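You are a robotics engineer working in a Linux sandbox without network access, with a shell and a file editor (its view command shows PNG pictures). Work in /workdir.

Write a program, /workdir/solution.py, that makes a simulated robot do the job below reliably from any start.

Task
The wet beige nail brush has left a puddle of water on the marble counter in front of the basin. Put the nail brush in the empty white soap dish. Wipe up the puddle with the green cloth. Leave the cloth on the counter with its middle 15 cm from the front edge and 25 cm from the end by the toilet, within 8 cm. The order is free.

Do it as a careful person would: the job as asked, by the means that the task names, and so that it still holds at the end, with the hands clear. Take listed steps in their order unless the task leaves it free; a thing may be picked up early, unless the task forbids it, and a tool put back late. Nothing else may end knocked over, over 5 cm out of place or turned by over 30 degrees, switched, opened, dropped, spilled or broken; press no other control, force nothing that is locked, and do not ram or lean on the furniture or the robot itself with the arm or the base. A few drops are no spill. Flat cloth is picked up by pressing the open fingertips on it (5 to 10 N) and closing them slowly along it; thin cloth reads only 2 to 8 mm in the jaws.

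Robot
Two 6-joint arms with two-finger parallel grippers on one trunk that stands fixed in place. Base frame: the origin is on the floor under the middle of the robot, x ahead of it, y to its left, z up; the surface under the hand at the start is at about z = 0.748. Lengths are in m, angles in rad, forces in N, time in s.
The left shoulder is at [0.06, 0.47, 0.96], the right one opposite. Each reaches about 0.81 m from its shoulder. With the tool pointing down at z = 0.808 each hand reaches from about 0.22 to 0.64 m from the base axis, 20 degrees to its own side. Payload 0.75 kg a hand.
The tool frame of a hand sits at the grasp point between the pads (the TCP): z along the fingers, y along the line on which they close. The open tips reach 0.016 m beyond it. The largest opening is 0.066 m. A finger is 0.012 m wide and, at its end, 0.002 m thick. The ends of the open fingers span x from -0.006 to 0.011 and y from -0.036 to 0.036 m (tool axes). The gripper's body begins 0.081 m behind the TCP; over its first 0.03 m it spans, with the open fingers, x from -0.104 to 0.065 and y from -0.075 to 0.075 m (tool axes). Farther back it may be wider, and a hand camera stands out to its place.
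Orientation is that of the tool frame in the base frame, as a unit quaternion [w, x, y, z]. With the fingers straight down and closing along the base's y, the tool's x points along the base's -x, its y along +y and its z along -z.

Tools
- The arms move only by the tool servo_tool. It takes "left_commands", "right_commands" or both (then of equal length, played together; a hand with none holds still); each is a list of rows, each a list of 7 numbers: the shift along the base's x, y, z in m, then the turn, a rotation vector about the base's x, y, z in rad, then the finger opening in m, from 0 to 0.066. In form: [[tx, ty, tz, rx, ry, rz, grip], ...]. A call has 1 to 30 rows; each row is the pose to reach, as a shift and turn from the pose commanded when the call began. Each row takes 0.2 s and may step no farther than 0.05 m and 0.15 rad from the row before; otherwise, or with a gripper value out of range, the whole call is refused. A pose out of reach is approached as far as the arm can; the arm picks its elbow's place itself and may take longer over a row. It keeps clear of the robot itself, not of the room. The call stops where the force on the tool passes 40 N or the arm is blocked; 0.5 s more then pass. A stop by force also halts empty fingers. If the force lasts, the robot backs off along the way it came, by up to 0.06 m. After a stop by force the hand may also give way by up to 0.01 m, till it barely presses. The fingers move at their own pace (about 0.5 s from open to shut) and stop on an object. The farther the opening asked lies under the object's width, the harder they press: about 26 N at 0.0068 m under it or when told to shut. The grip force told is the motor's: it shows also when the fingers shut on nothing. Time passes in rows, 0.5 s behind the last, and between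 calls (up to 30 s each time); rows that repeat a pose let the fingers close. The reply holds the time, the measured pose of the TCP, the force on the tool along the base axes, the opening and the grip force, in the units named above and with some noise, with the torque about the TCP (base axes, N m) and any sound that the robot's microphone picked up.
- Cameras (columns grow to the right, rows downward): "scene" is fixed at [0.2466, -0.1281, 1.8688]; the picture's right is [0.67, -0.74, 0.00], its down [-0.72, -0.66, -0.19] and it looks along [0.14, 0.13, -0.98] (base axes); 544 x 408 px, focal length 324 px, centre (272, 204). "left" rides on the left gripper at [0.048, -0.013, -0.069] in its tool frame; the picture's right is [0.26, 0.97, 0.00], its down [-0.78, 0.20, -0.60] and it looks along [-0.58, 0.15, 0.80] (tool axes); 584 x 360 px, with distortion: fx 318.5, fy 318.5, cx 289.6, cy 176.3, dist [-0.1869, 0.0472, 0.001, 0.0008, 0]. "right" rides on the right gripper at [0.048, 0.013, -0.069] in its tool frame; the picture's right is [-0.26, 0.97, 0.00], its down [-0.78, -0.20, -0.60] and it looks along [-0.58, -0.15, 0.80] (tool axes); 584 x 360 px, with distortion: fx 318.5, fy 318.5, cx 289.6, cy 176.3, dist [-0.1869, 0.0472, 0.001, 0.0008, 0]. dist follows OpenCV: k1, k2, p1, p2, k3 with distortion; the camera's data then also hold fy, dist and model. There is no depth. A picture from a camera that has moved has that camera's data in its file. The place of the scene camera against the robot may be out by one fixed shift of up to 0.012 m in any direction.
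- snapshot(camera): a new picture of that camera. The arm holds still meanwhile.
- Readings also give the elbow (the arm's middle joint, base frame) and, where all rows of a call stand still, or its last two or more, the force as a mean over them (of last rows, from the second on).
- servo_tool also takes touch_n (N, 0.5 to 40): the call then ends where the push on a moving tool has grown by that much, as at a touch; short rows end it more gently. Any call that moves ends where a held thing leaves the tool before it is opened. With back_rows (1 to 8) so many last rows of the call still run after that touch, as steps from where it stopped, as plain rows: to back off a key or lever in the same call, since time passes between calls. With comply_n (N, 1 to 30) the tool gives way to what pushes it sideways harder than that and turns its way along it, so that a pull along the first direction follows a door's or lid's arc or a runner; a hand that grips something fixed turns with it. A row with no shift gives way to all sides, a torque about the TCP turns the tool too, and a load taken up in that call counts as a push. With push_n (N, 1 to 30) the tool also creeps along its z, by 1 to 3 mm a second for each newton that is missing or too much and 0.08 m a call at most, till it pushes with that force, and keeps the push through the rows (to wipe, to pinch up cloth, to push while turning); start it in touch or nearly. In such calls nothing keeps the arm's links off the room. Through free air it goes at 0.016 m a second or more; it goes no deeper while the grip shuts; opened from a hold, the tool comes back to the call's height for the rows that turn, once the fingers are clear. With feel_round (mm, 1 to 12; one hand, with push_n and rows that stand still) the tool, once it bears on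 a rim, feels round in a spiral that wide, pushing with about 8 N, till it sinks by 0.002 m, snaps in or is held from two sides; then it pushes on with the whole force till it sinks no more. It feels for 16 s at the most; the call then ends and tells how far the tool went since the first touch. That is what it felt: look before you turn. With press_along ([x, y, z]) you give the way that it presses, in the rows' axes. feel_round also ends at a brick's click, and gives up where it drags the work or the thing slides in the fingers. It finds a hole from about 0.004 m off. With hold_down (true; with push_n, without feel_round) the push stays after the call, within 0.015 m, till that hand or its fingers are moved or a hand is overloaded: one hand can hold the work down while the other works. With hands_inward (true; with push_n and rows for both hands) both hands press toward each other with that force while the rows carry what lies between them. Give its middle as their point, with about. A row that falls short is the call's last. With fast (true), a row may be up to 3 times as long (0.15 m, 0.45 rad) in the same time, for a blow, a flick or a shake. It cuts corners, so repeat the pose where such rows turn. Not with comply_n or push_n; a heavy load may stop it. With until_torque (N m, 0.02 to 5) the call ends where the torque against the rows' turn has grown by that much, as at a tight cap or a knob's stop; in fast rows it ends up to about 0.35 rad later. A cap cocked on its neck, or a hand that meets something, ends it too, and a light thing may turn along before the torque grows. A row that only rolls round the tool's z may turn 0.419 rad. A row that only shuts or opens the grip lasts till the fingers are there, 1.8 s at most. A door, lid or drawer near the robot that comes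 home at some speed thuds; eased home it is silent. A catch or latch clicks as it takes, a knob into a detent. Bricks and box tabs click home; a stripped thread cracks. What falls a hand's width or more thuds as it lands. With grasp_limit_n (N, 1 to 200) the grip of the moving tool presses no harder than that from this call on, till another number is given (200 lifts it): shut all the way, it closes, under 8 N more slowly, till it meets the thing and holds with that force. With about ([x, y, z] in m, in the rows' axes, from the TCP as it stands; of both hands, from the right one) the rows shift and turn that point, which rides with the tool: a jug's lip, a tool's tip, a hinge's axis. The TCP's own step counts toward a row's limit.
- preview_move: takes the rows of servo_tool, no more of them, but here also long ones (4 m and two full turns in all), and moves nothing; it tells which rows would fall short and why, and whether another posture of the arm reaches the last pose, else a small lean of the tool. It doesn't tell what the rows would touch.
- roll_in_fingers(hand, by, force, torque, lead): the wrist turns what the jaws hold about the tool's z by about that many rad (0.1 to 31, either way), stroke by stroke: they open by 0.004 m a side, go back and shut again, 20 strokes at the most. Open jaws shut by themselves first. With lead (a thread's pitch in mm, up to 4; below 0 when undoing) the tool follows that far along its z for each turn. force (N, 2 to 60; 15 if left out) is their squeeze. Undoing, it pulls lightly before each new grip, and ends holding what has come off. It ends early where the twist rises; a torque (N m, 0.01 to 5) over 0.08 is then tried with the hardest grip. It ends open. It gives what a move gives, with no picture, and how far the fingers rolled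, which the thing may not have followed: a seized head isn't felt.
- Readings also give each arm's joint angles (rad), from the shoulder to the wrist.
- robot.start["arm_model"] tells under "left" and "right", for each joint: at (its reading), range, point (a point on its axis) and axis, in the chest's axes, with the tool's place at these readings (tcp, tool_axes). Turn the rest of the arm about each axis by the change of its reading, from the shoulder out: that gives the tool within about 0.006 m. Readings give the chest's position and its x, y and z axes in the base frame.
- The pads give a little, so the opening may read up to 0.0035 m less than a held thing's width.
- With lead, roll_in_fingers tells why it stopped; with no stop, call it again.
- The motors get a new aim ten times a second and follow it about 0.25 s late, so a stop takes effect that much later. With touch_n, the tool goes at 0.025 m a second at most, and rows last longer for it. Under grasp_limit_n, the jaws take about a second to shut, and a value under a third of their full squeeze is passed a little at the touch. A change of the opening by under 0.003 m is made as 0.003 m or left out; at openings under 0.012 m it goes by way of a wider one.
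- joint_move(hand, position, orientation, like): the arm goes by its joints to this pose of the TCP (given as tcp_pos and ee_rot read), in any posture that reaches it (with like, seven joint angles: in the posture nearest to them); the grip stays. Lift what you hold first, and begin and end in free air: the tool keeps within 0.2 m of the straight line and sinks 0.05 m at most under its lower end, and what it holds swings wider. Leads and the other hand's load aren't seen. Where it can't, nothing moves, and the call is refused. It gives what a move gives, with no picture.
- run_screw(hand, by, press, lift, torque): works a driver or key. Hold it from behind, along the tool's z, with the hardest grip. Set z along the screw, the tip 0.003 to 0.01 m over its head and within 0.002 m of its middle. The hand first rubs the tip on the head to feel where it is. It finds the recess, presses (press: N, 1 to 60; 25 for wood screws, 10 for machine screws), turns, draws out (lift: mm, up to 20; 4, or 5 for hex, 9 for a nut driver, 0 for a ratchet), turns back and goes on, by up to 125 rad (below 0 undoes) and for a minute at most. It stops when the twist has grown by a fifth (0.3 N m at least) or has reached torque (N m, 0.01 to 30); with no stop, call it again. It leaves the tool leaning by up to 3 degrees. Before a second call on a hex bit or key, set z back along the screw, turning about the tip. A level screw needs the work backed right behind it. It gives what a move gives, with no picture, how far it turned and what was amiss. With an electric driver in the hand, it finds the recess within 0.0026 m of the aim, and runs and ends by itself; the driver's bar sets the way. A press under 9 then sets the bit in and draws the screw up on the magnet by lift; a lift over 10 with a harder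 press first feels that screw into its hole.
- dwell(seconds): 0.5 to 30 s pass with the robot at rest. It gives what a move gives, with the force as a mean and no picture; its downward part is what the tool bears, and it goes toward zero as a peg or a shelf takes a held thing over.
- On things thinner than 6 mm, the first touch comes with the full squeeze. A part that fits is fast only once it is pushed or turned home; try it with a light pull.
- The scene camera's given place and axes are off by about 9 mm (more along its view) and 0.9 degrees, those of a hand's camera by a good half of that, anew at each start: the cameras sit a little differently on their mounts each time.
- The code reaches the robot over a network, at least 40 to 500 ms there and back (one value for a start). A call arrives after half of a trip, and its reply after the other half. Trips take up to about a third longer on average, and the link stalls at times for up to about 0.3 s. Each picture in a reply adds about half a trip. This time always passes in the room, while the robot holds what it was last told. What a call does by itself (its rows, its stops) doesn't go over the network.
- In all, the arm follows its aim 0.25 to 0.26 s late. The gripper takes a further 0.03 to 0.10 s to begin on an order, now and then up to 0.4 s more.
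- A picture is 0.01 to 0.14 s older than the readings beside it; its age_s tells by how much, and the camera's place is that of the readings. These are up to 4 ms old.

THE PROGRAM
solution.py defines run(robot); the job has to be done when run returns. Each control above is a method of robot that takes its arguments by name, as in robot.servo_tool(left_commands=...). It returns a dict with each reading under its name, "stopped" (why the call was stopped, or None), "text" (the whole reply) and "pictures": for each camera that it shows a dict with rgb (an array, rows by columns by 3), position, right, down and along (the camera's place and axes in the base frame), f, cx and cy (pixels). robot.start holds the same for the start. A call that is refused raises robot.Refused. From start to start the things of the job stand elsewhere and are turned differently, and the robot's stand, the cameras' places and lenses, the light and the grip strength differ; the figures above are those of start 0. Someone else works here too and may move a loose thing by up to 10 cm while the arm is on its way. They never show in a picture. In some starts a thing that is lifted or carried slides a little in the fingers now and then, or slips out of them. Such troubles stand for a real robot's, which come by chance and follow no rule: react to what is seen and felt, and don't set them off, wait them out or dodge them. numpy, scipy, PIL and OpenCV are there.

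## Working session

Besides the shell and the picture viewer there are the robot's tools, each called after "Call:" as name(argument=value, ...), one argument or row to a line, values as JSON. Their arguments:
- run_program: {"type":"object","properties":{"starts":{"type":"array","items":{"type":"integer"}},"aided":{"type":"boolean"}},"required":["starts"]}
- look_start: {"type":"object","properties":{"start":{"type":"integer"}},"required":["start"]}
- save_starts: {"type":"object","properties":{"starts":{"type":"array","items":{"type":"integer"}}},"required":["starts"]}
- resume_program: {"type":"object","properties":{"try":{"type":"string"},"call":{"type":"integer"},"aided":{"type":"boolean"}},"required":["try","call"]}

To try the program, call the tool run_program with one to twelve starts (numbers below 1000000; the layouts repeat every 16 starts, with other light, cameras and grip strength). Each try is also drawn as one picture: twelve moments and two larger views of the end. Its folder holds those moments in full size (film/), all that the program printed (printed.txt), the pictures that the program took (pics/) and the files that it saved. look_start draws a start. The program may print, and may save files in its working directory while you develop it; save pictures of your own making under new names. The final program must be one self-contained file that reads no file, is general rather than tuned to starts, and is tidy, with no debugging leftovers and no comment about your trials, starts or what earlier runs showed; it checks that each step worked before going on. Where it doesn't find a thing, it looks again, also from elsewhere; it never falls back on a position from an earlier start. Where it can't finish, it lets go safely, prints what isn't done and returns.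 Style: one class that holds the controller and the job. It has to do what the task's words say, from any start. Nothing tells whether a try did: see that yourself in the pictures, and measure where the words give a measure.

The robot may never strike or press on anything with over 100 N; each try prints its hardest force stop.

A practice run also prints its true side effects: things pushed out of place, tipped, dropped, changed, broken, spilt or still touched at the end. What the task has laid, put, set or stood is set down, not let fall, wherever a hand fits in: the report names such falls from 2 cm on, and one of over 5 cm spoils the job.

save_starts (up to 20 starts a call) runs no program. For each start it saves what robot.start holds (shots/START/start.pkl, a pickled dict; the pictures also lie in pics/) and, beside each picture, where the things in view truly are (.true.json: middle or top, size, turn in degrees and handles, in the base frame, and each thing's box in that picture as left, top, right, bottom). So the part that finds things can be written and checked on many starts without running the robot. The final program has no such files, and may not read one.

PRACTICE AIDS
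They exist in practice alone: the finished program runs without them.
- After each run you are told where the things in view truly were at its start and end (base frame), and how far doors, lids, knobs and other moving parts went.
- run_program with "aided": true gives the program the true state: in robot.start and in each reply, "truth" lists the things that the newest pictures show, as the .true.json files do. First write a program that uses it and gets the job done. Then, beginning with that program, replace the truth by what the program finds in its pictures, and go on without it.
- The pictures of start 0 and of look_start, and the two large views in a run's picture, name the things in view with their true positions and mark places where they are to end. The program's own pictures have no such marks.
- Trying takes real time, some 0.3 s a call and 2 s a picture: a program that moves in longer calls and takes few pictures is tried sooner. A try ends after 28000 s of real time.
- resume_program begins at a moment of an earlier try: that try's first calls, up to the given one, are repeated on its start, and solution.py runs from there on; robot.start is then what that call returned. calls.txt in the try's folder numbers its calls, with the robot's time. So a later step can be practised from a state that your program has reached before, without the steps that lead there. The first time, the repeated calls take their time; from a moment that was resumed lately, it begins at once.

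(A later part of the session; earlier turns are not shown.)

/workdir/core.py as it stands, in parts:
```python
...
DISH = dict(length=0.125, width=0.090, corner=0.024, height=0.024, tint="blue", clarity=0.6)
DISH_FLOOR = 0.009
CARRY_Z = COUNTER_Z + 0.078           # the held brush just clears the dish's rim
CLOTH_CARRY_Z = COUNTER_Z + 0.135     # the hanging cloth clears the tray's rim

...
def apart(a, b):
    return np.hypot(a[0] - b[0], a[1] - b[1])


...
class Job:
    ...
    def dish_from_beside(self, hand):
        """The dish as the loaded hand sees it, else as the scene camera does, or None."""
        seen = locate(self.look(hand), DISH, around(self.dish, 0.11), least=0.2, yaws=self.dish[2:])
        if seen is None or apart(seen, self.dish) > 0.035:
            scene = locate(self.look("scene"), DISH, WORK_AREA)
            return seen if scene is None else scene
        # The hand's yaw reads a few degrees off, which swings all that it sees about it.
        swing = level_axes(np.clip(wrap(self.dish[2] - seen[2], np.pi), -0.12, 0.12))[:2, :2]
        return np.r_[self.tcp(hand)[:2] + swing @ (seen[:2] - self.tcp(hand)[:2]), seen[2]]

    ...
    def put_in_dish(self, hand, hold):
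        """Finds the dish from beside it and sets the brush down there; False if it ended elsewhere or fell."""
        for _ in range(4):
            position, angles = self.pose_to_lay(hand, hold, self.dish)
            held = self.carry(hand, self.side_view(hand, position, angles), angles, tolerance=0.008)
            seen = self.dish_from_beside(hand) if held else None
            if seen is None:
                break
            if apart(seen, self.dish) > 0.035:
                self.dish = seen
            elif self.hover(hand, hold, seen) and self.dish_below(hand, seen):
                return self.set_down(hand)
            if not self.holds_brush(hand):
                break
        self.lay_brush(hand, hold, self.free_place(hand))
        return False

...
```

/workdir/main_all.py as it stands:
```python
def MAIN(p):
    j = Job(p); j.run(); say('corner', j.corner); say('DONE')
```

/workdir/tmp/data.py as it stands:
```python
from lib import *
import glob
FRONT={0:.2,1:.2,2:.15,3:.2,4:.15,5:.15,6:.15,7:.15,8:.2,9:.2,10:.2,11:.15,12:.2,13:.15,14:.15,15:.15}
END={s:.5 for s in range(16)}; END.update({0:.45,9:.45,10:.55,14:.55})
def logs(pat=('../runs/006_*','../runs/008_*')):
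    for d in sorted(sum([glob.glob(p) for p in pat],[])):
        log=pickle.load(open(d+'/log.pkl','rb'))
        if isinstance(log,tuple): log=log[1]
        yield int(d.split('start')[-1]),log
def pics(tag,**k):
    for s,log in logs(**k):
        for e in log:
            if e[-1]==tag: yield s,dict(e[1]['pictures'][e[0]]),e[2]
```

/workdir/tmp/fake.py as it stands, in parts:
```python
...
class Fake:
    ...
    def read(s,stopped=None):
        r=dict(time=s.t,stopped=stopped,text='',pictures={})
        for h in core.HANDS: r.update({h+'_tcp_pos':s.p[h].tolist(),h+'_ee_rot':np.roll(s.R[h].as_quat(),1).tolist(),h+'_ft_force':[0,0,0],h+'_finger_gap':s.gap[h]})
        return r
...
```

View /workdir/start0/pics/000_scene.png

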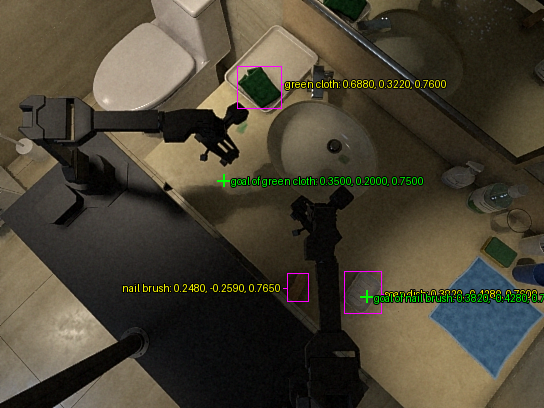

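```bash
cd /workdir && cat tmp/sumb.py; cat tmp/show.sh; cat tmp/tw.py; sed -n 1,80p tmp/scen.py
```

```text
# summary of brush runs
import sys,glob,pickle,re,numpy as np
for d in sorted(sum([glob.glob(f'/workdir/runs/{a}_*') for a in sys.argv[1:]],[])):
    t=open(d+'/out.txt').read(); log=pickle.load(open(d+'/log.pkl','rb')); T=log[-1][3]; T0=log[0][3]
    b,s=T['nail brush'],T.get('soap dish'); o=''
    if s:
        a=np.radians(s['yaw']); e=np.subtract(b['centre'],s['centre'])[:2]
        o='along %3.0f across %3.0f yaw %3.0f z %.3f tilt %s'%(1000*e@[np.cos(a),np.sin(a)],1000*e@[-np.sin(a),np.cos(a)],(b['yaw']-s['yaw']+90)%180-90,b['centre'][2],b['tilt'])
        if 'soap dish' in T0: o+=' dishmoved %.0f'%(1000*np.linalg.norm(np.subtract(s['centre'],T0['soap dish']['centre'])))
    print(d.split('/')[-1],o,'grips',t.count('set_grip<lift_brush'),'surveys',t.count('snap scene'),'stops',re.findall(r'hand\): (.{22})',t),'REACH'*t.count('REACH'),'DONE' if t.strip().endswith('DONE') else 'FAIL', 't',log[-1][2]['time'])
#!/bin/bash
# compact view of a log
sed -E "s/, /,/g; s/_look2<//; s/stopped in row ([0-9]+) \([a-z]+ hand\): (.{30})[^[]*/STOP\1 \2 /; s/\('(top v|tap |white|pop-u|blue )[^)]*\),?//g; s/ +/ /g" "$1/out.txt" | cut -c1-${2:-175}
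from lib import *
import sys,glob; sys.path.insert(0,'..'); import core as C
from data import FRONT,END
ims=[]
for d in sorted(sum([glob.glob(f'../runs/{a}') for a in sys.argv[1:]],[])):
    log=pickle.load(open(d+'/log.pkl','rb')); s=int(d.split('start')[-1]); c0=(FRONT[s%16]+.16,END[s%16]-.32)
    for i,(c,p,last,T,who) in enumerate(log):
        if c=='right' and ('look_at<wipe_up' in who or 'look_at<find_puddle' in who):
            p['free']=np.float32(p['free'])
            v=C.plan_view(p,0.748,C.around(c0,0.11),0.001,0.002); w=C.wetness(v,None,c0)
            wi=cv2.applyColorMap(np.uint8(np.clip(np.nan_to_num(w)/0.2*128+128,0,255)),cv2.COLORMAP_JET)[::-1,::-1,::-1]
            print(d[8:],i,'max %.3f sd %.4f'%(np.nanmax(w),np.nanstd(w)))
            ims.append(np.hstack([label(cv2.resize(gam(p['rgb'],0.8),(438,270)),'%d #%d'%(s,i)),cv2.resize(wi,(270,270))]))
save('v.png',grid(ims,3))
import sys,os,io,contextlib,tempfile,numpy as np,multiprocessing as mp
sys.path.insert(0,'/workdir/tmp'); os.environ['OMP_NUM_THREADS']='1'
def one(a):
    name,layout,seed=a
    os.makedirs(f'/tmp/sc/{name}{layout}',exist_ok=True); os.chdir(f'/tmp/sc/{name}{layout}')
    import fake,soltest,core,cv2; cv2.setNumThreads(1); rng=np.random.default_rng(seed)
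    def shove(what):
        def f(s):
            for _ in range(200):
                a=rng.uniform(0,6.28); p=getattr(s,what).copy(); p[:2]+=rng.uniform(.05,.1)*np.array([np.cos(a),np.sin(a)])
                if len(p)>2: p[2]+=rng.uniform(-.5,.5)
                other=s.dish if what=='brush' else s.brush
                if what=='cloth' or (.24<p[0]<(.5 if p[1]<-.15 else .4) and p[1]>-.55 and (core.apart(p,other)>.11 or s.held['right'])): setattr(s,what,p); return
        return f
    near=lambda what,r:(lambda s,h: core.apart(s.p[h],getattr(s,what))<r and s.p[h][2]<.9 and (what!='dish' or s.held[h]=='brush'))
    ev=dict(dishfar=[(near('dish',.16),shove('dish'))],dishnear=[(near('dish',.05),shove('dish'))],brush=[(near('brush',.03),shove('brush'))],
        cloth=[(near('cloth',.03),shove('cloth'))],slipdish=[(near('dish',.05),'slip')],slipcloth=[(lambda s,h:s.held[h]=='cloth' and s.p[h][0]<.5,'slip')],
        slipwipe=[(lambda s,h:s.held[h]=='cloth' and len(s.water)<100,'slip')]).get(name,[])
    f=fake.Fake(layout,events=ev)
    if name=='hide': f.hide={'dish','brush','cloth','puddle'}
    o=io.StringIO()
    with contextlib.redirect_stdout(o): soltest.run(f)
    v=f.verdict(); ok=v['inside']<.012 and v['water']==0 and v['cloth']<.03 and not v['held'] and not o.getvalue()
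    return f"{name}{layout} ok {v['calls']} {'(unfired)' if v['left'] else ''}" if ok else f"\n!! {name}{layout} {v} {o.getvalue()}\n"
if __name__=='__main__':
    jobs=[(n,l,l) for a in sys.argv[1:] for n,ls in [a.split(':')] for l in (range(16) if ls=='*' else map(int,ls.split(',')))]
    with mp.Pool(os.cpu_count(),maxtasksperchild=1) as P: print('; '.join(P.map(one,jobs,1)))
```

```bash
cd /workdir && cp core.py core_015.py && python - <<'E'
s=open('core.py').read()
s=s.replace("if seen is None or apart(seen, self.dish) > 0.035:","if seen is None or apart(seen, self.dish) > VIEWS_DIFFER:")
s=s.replace("if apart(seen, self.dish) > 0.035:\n                self.dish = seen","if apart(seen, self.dish) > VIEWS_DIFFER:\n                self.dish = seen")
s=s.replace("DISH_FLOOR = 0.009\n","DISH_FLOOR = 0.009\nVIEWS_DIFFER = 0.048                  # the most that two cameras disagree on a thing at rest\n")
open('core.py','w').write(s)
E
diff core_015.py core.py; cat core.py devtail.py main_all.py > solution.py; cp solution.py tmp/soltest.py; cd tmp; time python scen.py 'dishfar:*' 'dishnear:*'
```

```text
24a25
> VIEWS_DIFFER = 0.048                  # the most that two cameras disagree on a thing at rest
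566c567
<         if seen is None or apart(seen, self.dish) > 0.035:
---
>         if seen is None or apart(seen, self.dish) > VIEWS_DIFFER:
586c587
<             if apart(seen, self.dish) > 0.035:
---
>             if apart(seen, self.dish) > VIEWS_DIFFER:
dishfar0 ok 82 ; dishfar1 ok 82 ; dishfar2 ok 83 ; dishfar3 ok 83 ; dishfar4 ok 82 ; dishfar5 ok 82 ; dishfar6 ok 82 ; dishfar7 ok 82 ; dishfar8 ok 82 ; dishfar9 ok 82 ; dishfar10 ok 82 ; dishfar11 ok 82 ; dishfar12 ok 82 ; dishfar13 ok 82 ; dishfar14 ok 82 ; dishfar15 ok 82 ; dishnear0 ok 96 ; dishnear1 ok 103 ; dishnear2 ok 104 ; dishnear3 ok 97 ; dishnear4 ok 104 ; dishnear5 ok 103 ; dishnear6 ok 103 ; dishnear7 ok 103 ; dishnear8 ok 103 ; dishnear9 ok 96 ; dishnear10 ok 96 ; dishnear11 ok 96 ; dishnear12 ok 103 ; dishnear13 ok 82 ; dishnear14 ok 96 ; dishnear15 ok 103 
real	1m20.727s
user	2m28.719s
sys	0m9.580s
```

Call:
run_program(
  starts=[75,76,77,78,79,80,81,82],
  aided=true,
)

```text
start 75: the program ran to its end; ended at 203 s after 130 calls; force stops 0; side effects: none; picture: runs/016_start75/film.png
truly, at the start (base frame, m): nail brush middle [0.295, 0.073, 0.765], turned 163.0 degrees; soap dish top [0.249, -0.108, 0.758], turned 6.0 degrees; green cloth middle [0.638, 0.372, 0.76], its own corners [[0.647, 0.46, 0.752], [0.696, 0.417, 0.754], [0.662, 0.467, 0.752], [0.618, 0.401, 0.757]], 21% lying open; counter front strip top [0.285, -0.2, 0.748], turned -90.0 degrees; soap dish middle [0.249, -0.108, 0.76], turned 6.0 degrees; white tray middle [0.73, 0.4, 0.756], turned -88.0 degrees
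truly, at the end (base frame, m): nail brush middle [0.241, -0.113, 0.774], turned -173.0 degrees; soap dish top [0.249, -0.114, 0.758], turned 0.0 degrees; green cloth middle [0.317, 0.267, 0.764], its own corners [[0.328, 0.323, 0.749], [0.364, 0.297, 0.751], [0.316, 0.329, 0.749], [0.29, 0.278, 0.768]], 14% lying open; counter front strip top [0.285, -0.2, 0.748], turned -90.0 degrees; blue cloth middle [0.559, -0.734, 0.749], its own corners [[0.412, -0.879, 0.749], [0.693, -0.881, 0.749], [0.701, -0.598, 0.749], [0.419, -0.595, 0.749]], 100% lying open
truly, parts that move: tap lever turns from 0 (shut) to 40 (open) degrees: -0 at the start, -0 to -0 on the way, -0 at the end; tap temperature dial turns from 0 (shut) to 90 (open) degrees: 0 at the start, 0 to 0 on the way, 0 at the end; pop-up drain stopper slides from 0 (shut) to 10 (open) mm: -0 at the start, -0 to -0 on the way, -0 at the end

start 76: the program ran to its end; ended at 136 s after 86 calls; force stops 0; side effects: none; picture: runs/016_start76/film.png
truly, at the start (base frame, m): nail brush middle [0.357, -0.268, 0.765], turned 58.0 degrees; soap dish top [0.355, -0.465, 0.758], turned -141.0 degrees; green cloth middle [0.688, 0.372, 0.76], its own corners [[0.697, 0.46, 0.752], [0.746, 0.417, 0.754], [0.712, 0.467, 0.752], [0.668, 0.401, 0.757]], 21% lying open; counter front strip top [0.335, -0.2, 0.748], turned -90.0 degrees
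truly, at the end (base frame, m): nail brush middle [0.355, -0.469, 0.774], turned 38.0 degrees; soap dish top [0.355, -0.465, 0.758], turned -141.0 degrees; green cloth middle [0.346, 0.253, 0.761], its own corners [[0.323, 0.274, 0.749], [0.386, 0.31, 0.749], [0.33, 0.327, 0.749], [0.328, 0.269, 0.767]], 17% lying open; counter front strip top [0.335, -0.2, 0.748], turned -90.0 degrees; soap dish middle [0.355, -0.465, 0.76], turned -141.0 degrees; blue cloth middle [0.609, -0.734, 0.749], its own corners [[0.462, -0.879, 0.749], [0.743, -0.881, 0.749], [0.751, -0.598, 0.749], [0.469, -0.595, 0.749]], 100% lying open; towel ring middle [0.156, 0.385, 0.604], turned to 0.0 degrees (shut 0.0, open 100.0)
truly, parts that move: towel ring turns from 0 (shut) to 100 (open) degrees: 0 at the start, 0 to 0 on the way, 0 at the end; tap lever turns from 0 (shut) to 40 (open) degrees: -0 at the start, -0 to -0 on the way, -0 at the end; tap temperature dial turns from 0 (shut) to 90 (open) degrees: 0 at the start, 0 to 0 on the way, 0 at the end; pop-up drain stopper slides from 0 (shut) to 10 (open) mm: -0 at the start, -0 to -0 on the way, -0 at the end

start 77: the program ran to its end; ended at 198 s after 126 calls; force stops 0; side effects: none; picture: runs/016_start77/film.png
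truly, at the start (base frame, m): nail brush middle [0.236, -0.161, 0.765], turned -51.0 degrees; soap dish top [0.276, -0.432, 0.758], turned -145.0 degrees; green cloth middle [0.638, 0.372, 0.76], its own corners [[0.647, 0.46, 0.752], [0.696, 0.417, 0.754], [0.662, 0.467, 0.752], [0.618, 0.401, 0.757]], 21% lying open; counter front strip top [0.285, -0.2, 0.748], turned -90.0 degrees; soap dish middle [0.276, -0.432, 0.76], turned -145.0 degrees
truly, at the end (base frame, m): nail brush middle [0.282, -0.434, 0.774], turned -149.0 degrees; soap dish top [0.276, -0.432, 0.758], turned -145.0 degrees; green cloth middle [0.314, 0.268, 0.766], its own corners [[0.32, 0.3, 0.749], [0.357, 0.304, 0.756], [0.306, 0.319, 0.749], [0.296, 0.274, 0.786]], 13% lying open; counter front strip top [0.285, -0.2, 0.748], turned -90.0 degrees; soap dish middle [0.276, -0.432, 0.76], turned -145.0 degrees; blue cloth middle [0.559, -0.734, 0.749], its own corners [[0.412, -0.879, 0.749], [0.693, -0.881, 0.749], [0.701, -0.598, 0.749], [0.419, -0.595, 0.749]], 100% lying open
truly, parts that move: tap lever turns from 0 (shut) to 40 (open) degrees: -0 at the start, -0 to -0 on the way, -0 at the end; tap temperature dial turns from 0 (shut) to 90 (open) degrees: 0 at the start, 0 to 0 on the way, 0 at the end; pop-up drain stopper slides from 0 (shut) to 10 (open) mm: -0 at the start, -0 to -0 on the way, -0 at the end

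start 78: the program ran to its end; ended at 167 s after 87 calls; force stops 0; side effects: none; picture: runs/016_start78/film.png
truly, at the start (base frame, m): nail brush middle [0.346, 0.073, 0.765], turned -129.0 degrees; soap dish top [0.424, -0.157, 0.758], turned -155.0 degrees; green cloth middle [0.638, 0.422, 0.76], its own corners [[0.647, 0.51, 0.752], [0.696, 0.467, 0.754], [0.662, 0.517, 0.752], [0.618, 0.451, 0.757]], 21% lying open; counter front strip top [0.285, -0.15, 0.748], turned -90.0 degrees; soap dish middle [0.424, -0.157, 0.76], turned -155.0 degrees
truly, at the end (base frame, m): nail brush middle [0.416, -0.158, 0.774], turned -154.0 degrees; soap dish top [0.424, -0.157, 0.758], turned -155.0 degrees; green cloth middle [0.303, 0.311, 0.763], its own corners [[0.32, 0.364, 0.749], [0.356, 0.35, 0.749], [0.303, 0.377, 0.749], [0.285, 0.323, 0.77]], 15% lying open; counter front strip top [0.285, -0.15, 0.748], turned -90.0 degrees; blue cloth middle [0.559, -0.684, 0.749], its own corners [[0.412, -0.829, 0.749], [0.693, -0.831, 0.749], [0.701, -0.548, 0.749], [0.419, -0.545, 0.749]], 100% lying open
truly, parts that move: pop-up drain stopper slides from 0 (shut) to 10 (open) mm: -0 at the start, -0 to -0 on the way, -0 at the end; tap lever turns from 0 (shut) to 40 (open) degrees: -0 at the start, -0 to -0 on the way, -0 at the end; tap temperature dial turns from 0 (shut) to 90 (open) degrees: 0 at the start, 0 to 0 on the way, 0 at the end

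start 79: the program ran to its end; ended at 161 s after 87 calls; force stops 0; side effects: none; picture: runs/016_start79/film.png
truly, at the start (base frame, m): nail brush middle [0.33, -0.093, 0.765], turned 13.0 degrees; soap dish top [0.369, -0.226, 0.758], turned 22.0 degrees; green cloth middle [0.638, 0.372, 0.76], its own corners [[0.647, 0.46, 0.752], [0.696, 0.417, 0.754], [0.662, 0.467, 0.752], [0.618, 0.401, 0.757]], 21% lying open; counter front strip top [0.285, -0.2, 0.748], turned -90.0 degrees; soap dish middle [0.369, -0.226, 0.76], turned 22.0 degrees; white tray middle [0.73, 0.4, 0.756], turned -88.0 degrees; tap lever middle [0.798, 0.197, 0.844], turned to -0.0 degrees (shut 0.0, open 40.0)
truly, at the end (base frame, m): nail brush middle [0.373, -0.229, 0.774], turned 21.0 degrees; soap dish top [0.369, -0.226, 0.758], turned 22.0 degrees; green cloth middle [0.313, 0.254, 0.763], its own corners [[0.311, 0.299, 0.749], [0.349, 0.296, 0.749], [0.292, 0.306, 0.749], [0.291, 0.267, 0.764]], 14% lying open; counter front strip top [0.285, -0.2, 0.748], turned -90.0 degrees; blue cloth middle [0.559, -0.734, 0.749], its own corners [[0.412, -0.879, 0.749], [0.693, -0.881, 0.749], [0.701, -0.598, 0.749], [0.419, -0.595, 0.749]], 100% lying open
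truly, parts that move: tap lever turns from 0 (shut) to 40 (open) degrees: -0 at the start, -0 to -0 on the way, -0 at the end; pop-up drain stopper slides from 0 (shut) to 10 (open) mm: -0 at the start, -0 to -0 on the way, -0 at the end; tap temperature dial turns from 0 (shut) to 90 (open) degrees: 0 at the start, 0 to 0 on the way, 0 at the end

start 80: the program ran to its end; ended at 137 s after 85 calls; force stops 0; side effects: none; picture: runs/016_start80/film.png
truly, at the start (base frame, m): nail brush middle [0.248, -0.259, 0.765], turned -167.0 degrees; soap dish top [0.382, -0.428, 0.758], turned -174.0 degrees; green cloth middle [0.688, 0.322, 0.76], its own corners [[0.697, 0.41, 0.752], [0.746, 0.367, 0.754], [0.712, 0.417, 0.752], [0.668, 0.351, 0.757]], 21% lying open; counter front strip top [0.335, -0.25, 0.748], turned -90.0 degrees; soap dish middle [0.382, -0.428, 0.76], turned -174.0 degrees
truly, at the end (base frame, m): nail brush middle [0.393, -0.427, 0.774], turned -178.0 degrees; soap dish top [0.382, -0.428, 0.758], turned -174.0 degrees; green cloth middle [0.349, 0.217, 0.764], its own corners [[0.328, 0.265, 0.749], [0.381, 0.251, 0.749], [0.33, 0.272, 0.751], [0.337, 0.234, 0.779]], 14% lying open; counter front strip top [0.335, -0.25, 0.748], turned -90.0 degrees; soap dish middle [0.382, -0.428, 0.76], turned -174.0 degrees; blue cloth middle [0.609, -0.784, 0.749], its own corners [[0.462, -0.929, 0.749], [0.743, -0.931, 0.749], [0.751, -0.648, 0.749], [0.469, -0.645, 0.749]], 100% lying open
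truly, parts that move: second vanity drawer slides from 0 (shut) to 575 (open) mm: 0 at the start, 0 to 0 on the way, 0 at the end; towel ring turns from 0 (shut) to 100 (open) degrees: 0 at the start, 0 to 0 on the way, 0 at the end; tap lever turns from 0 (shut) to 40 (open) degrees: -0 at the start, -0 to -0 on the way, -0 at the end; tap temperature dial turns from 0 (shut) to 90 (open) degrees: 0 at the start, 0 to 0 on the way, 0 at the end; pop-up drain stopper slides from 0 (shut) to 10 (open) mm: -0 at the start, -0 to -0 on the way, -0 at the end

start 81: the program ran to its end; ended at 168 s after 118 calls; force stops 0; side effects: none; picture: runs/016_start81/film.png
truly, at the start (base frame, m): nail brush middle [0.346, -0.138, 0.765], turned -53.0 degrees; soap dish top [0.473, -0.387, 0.758], turned -145.0 degrees; green cloth middle [0.688, 0.372, 0.76], its own corners [[0.697, 0.46, 0.752], [0.746, 0.417, 0.754], [0.712, 0.467, 0.752], [0.668, 0.401, 0.757]], 21% lying open; counter front strip top [0.335, -0.2, 0.748], turned -90.0 degrees; soap dish middle [0.473, -0.387, 0.76], turned -145.0 degrees
truly, at the end (base frame, m): nail brush middle [0.484, -0.388, 0.774], turned 38.0 degrees; soap dish top [0.473, -0.388, 0.758], turned -149.0 degrees; green cloth middle [0.347, 0.257, 0.763], its own corners [[0.347, 0.317, 0.749], [0.387, 0.308, 0.749], [0.33, 0.319, 0.749], [0.33, 0.272, 0.769]], 16% lying open; counter front strip top [0.335, -0.2, 0.748], turned -90.0 degrees; soap dish middle [0.473, -0.388, 0.76], turned -149.0 degrees; blue cloth middle [0.609, -0.734, 0.749], its own corners [[0.462, -0.879, 0.749], [0.743, -0.881, 0.749], [0.751, -0.598, 0.749], [0.47, -0.595, 0.749]], 100% lying open; towel ring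 middle [0.156, 0.385, 0.604], turned to 0.0 degrees (shut 0.0, open 100.0)
truly, parts that move: towel ring turns from 0 (shut) to 100 (open) degrees: 0 at the start, 0 to 0 on the way, 0 at the end; soap pump bottle pump slides from 0 (shut) to 13 (open) mm: -0 at the start, -0 to -0 on the way, -0 at the end; tap lever turns from 0 (shut) to 40 (open) degrees: -0 at the start, -0 to -0 on the way, -0 at the end; tap temperature dial turns from 0 (shut) to 90 (open) degrees: 0 at the start, 0 to 0 on the way, 0 at the end; pop-up drain stopper slides from 0 (shut) to 10 (open) mm: -0 at the start, -0 to -0 on the way, -0 at the end

start 82: the program ran to its end; ended at 152 s after 87 calls; force stops 0; side effects: none; picture: runs/016_start82/film.png
truly, at the start (base frame, m): nail brush middle [0.341, 0.023, 0.765], turned 164.0 degrees; soap dish top [0.385, -0.219, 0.758], turned 85.0 degrees; green cloth middle [0.638, 0.372, 0.76], its own corners [[0.647, 0.46, 0.752], [0.696, 0.417, 0.754], [0.662, 0.467, 0.752], [0.618, 0.401, 0.757]], 21% lying open; counter front strip top [0.285, -0.2, 0.748], turned -90.0 degrees; soap dish middle [0.385, -0.219, 0.76], turned 85.0 degrees; white tray middle [0.73, 0.4, 0.756], turned -88.0 degrees
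truly, at the end (base frame, m): nail brush middle [0.388, -0.21, 0.774], turned -93.0 degrees; soap dish top [0.385, -0.219, 0.758], turned 85.0 degrees; green cloth middle [0.301, 0.246, 0.76], its own corners [[0.303, 0.318, 0.749], [0.345, 0.293, 0.749], [0.292, 0.322, 0.752], [0.274, 0.26, 0.755]], 16% lying open; counter front strip top [0.285, -0.2, 0.748], turned -90.0 degrees; blue cloth middle [0.559, -0.734, 0.749], its own corners [[0.412, -0.879, 0.749], [0.693, -0.881, 0.749], [0.701, -0.598, 0.749], [0.42, -0.595, 0.749]], 100% lying open
truly, parts that move: pop-up drain stopper slides from 0 (shut) to 10 (open) mm: -0 at the start, -0 to -0 on the way, -0 at the end; tap lever turns from 0 (shut) to 40 (open) degrees: -0 at the start, -0 to -0 on the way, -0 at the end; tap temperature dial turns from 0 (shut) to 90 (open) degrees: 0 at the start, 0 to 0 on the way, 0 at the end
```

```bash
cd /workdir/tmp && python sumb.py 016; cat ../runs/016_*/printed.txt; python tw.py '016_*'; grep -c . ../runs/016_*/out.txt; grep -h -E "locate_drops|locate_puddle|^corner" ../runs/016_*/out.txt
```

```text
016_start75 along  -8 across   1 yaw   7 z 0.774 tilt 0 dishmoved 6 grips 3 surveys 7 stops []  DONE t 202.4
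016_start76 along   3 across   3 yaw  -1 z 0.774 tilt 0 dishmoved 0 grips 1 surveys 7 stops []  DONE t 136.1
016_start77 along  -4 across   5 yaw  -4 z 0.774 tilt 0 dishmoved 0 grips 2 surveys 11 stops []  DONE t 197.1
016_start78 along   8 across  -2 yaw   1 z 0.774 tilt 0 dishmoved 0 grips 1 surveys 7 stops []  DONE t 165.5
016_start79 along   3 across  -4 yaw  -1 z 0.774 tilt 0 dishmoved 0 grips 1 surveys 7 stops ['the held thing left th', 'the held thing left th']  DONE t 160.0
016_start80 along -11 across   0 yaw  -4 z 0.774 tilt 0 dishmoved 0 grips 1 surveys 7 stops []  DONE t 136.7
016_start81 along  -9 across   6 yaw   7 z 0.774 tilt 0 dishmoved 1 grips 2 surveys 7 stops []  DONE t 167.6
016_start82 along   9 across  -2 yaw   2 z 0.774 tilt 0 dishmoved 0 grips 1 surveys 7 stops ['the force on the tool ']  DONE t 150.9
016_start75 17 max 0.269 sd 0.0363
016_start75 21 max 0.517 sd 0.0359
016_start76 13 max 0.171 sd 0.0450
016_start76 17 max 0.242 sd 0.0194
016_start77 25 max 0.171 sd 0.0421
016_start77 29 max 0.221 sd 0.0284
016_start78 14 max 0.200 sd 0.0470
016_start78 18 max 0.157 sd 0.0196
016_start79 13 max 0.178 sd 0.0456
016_start79 17 max 0.224 sd 0.0273
016_start80 13 max 0.169 sd 0.0438
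016_start80 17 max 0.096 sd 0.0207
016_start81 18 max 0.194 sd 0.0459
016_start81 22 max 0.064 sd 0.0178
016_start82 13 max 0.168 sd 0.0456
016_start82 17 max 0.511 sd 0.0239
../runs/016_start75/out.txt:174
../runs/016_start76/out.txt:114
../runs/016_start77/out.txt:165
../runs/016_start78/out.txt:116
../runs/016_start79/out.txt:115
../runs/016_start80/out.txt:113
../runs/016_start81/out.txt:157
../runs/016_start82/out.txt:115
      locate_puddle -> ('n', 699, [0.304, 0.124], [0.354, 0.2])
      locate_puddle -> ('n', 635, [0.3, 0.103], [0.354, 0.169])
      locate_drops -> None
corner [0.178 0.502]
      locate_puddle -> ('n', 812, [0.344, 0.136], [0.402, 0.21])
      locate_puddle -> ('n', 881, [0.347, 0.129], [0.409, 0.207])
      locate_drops -> None
corner [0.194 0.5  ]
      locate_puddle -> ('n', 799, [0.3, 0.144], [0.358, 0.218])
      locate_puddle -> ('n', 794, [0.293, 0.118], [0.351, 0.192])
      locate_drops -> None
corner [0.168 0.506]
      locate_puddle -> ('n', 835, [0.292, 0.194], [0.352, 0.274])
      locate_puddle -> ('n', 922, [0.292, 0.176], [0.354, 0.256])
      locate_drops -> None
corner [0.156 0.554]
      locate_puddle -> ('n', 726, [0.292, 0.122], [0.348, 0.194])
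      locate_puddle -> ('n', 843, [0.286, 0.117], [0.352, 0.191])
      locate_drops -> None
corner [0.178 0.478]
      locate_puddle -> ('n', 811, [0.336, 0.066], [0.396, 0.14])
      locate_puddle -> ('n', 846, [0.339, 0.081], [0.403, 0.157])
      locate_drops -> None
corner [0.214 0.448]
      locate_puddle -> ('n', 784, [0.35, 0.122], [0.406, 0.198])
      locate_puddle -> ('n', 880, [0.348, 0.129], [0.41, 0.207])
      locate_drops -> None
corner [0.21  0.492]
      locate_puddle -> ('n', 799, [0.308, 0.138], [0.366, 0.212])
      locate_puddle -> ('n', 810, [0.286, 0.124], [0.35, 0.202])
      locate_drops -> None
corner [0.156 0.482]
```

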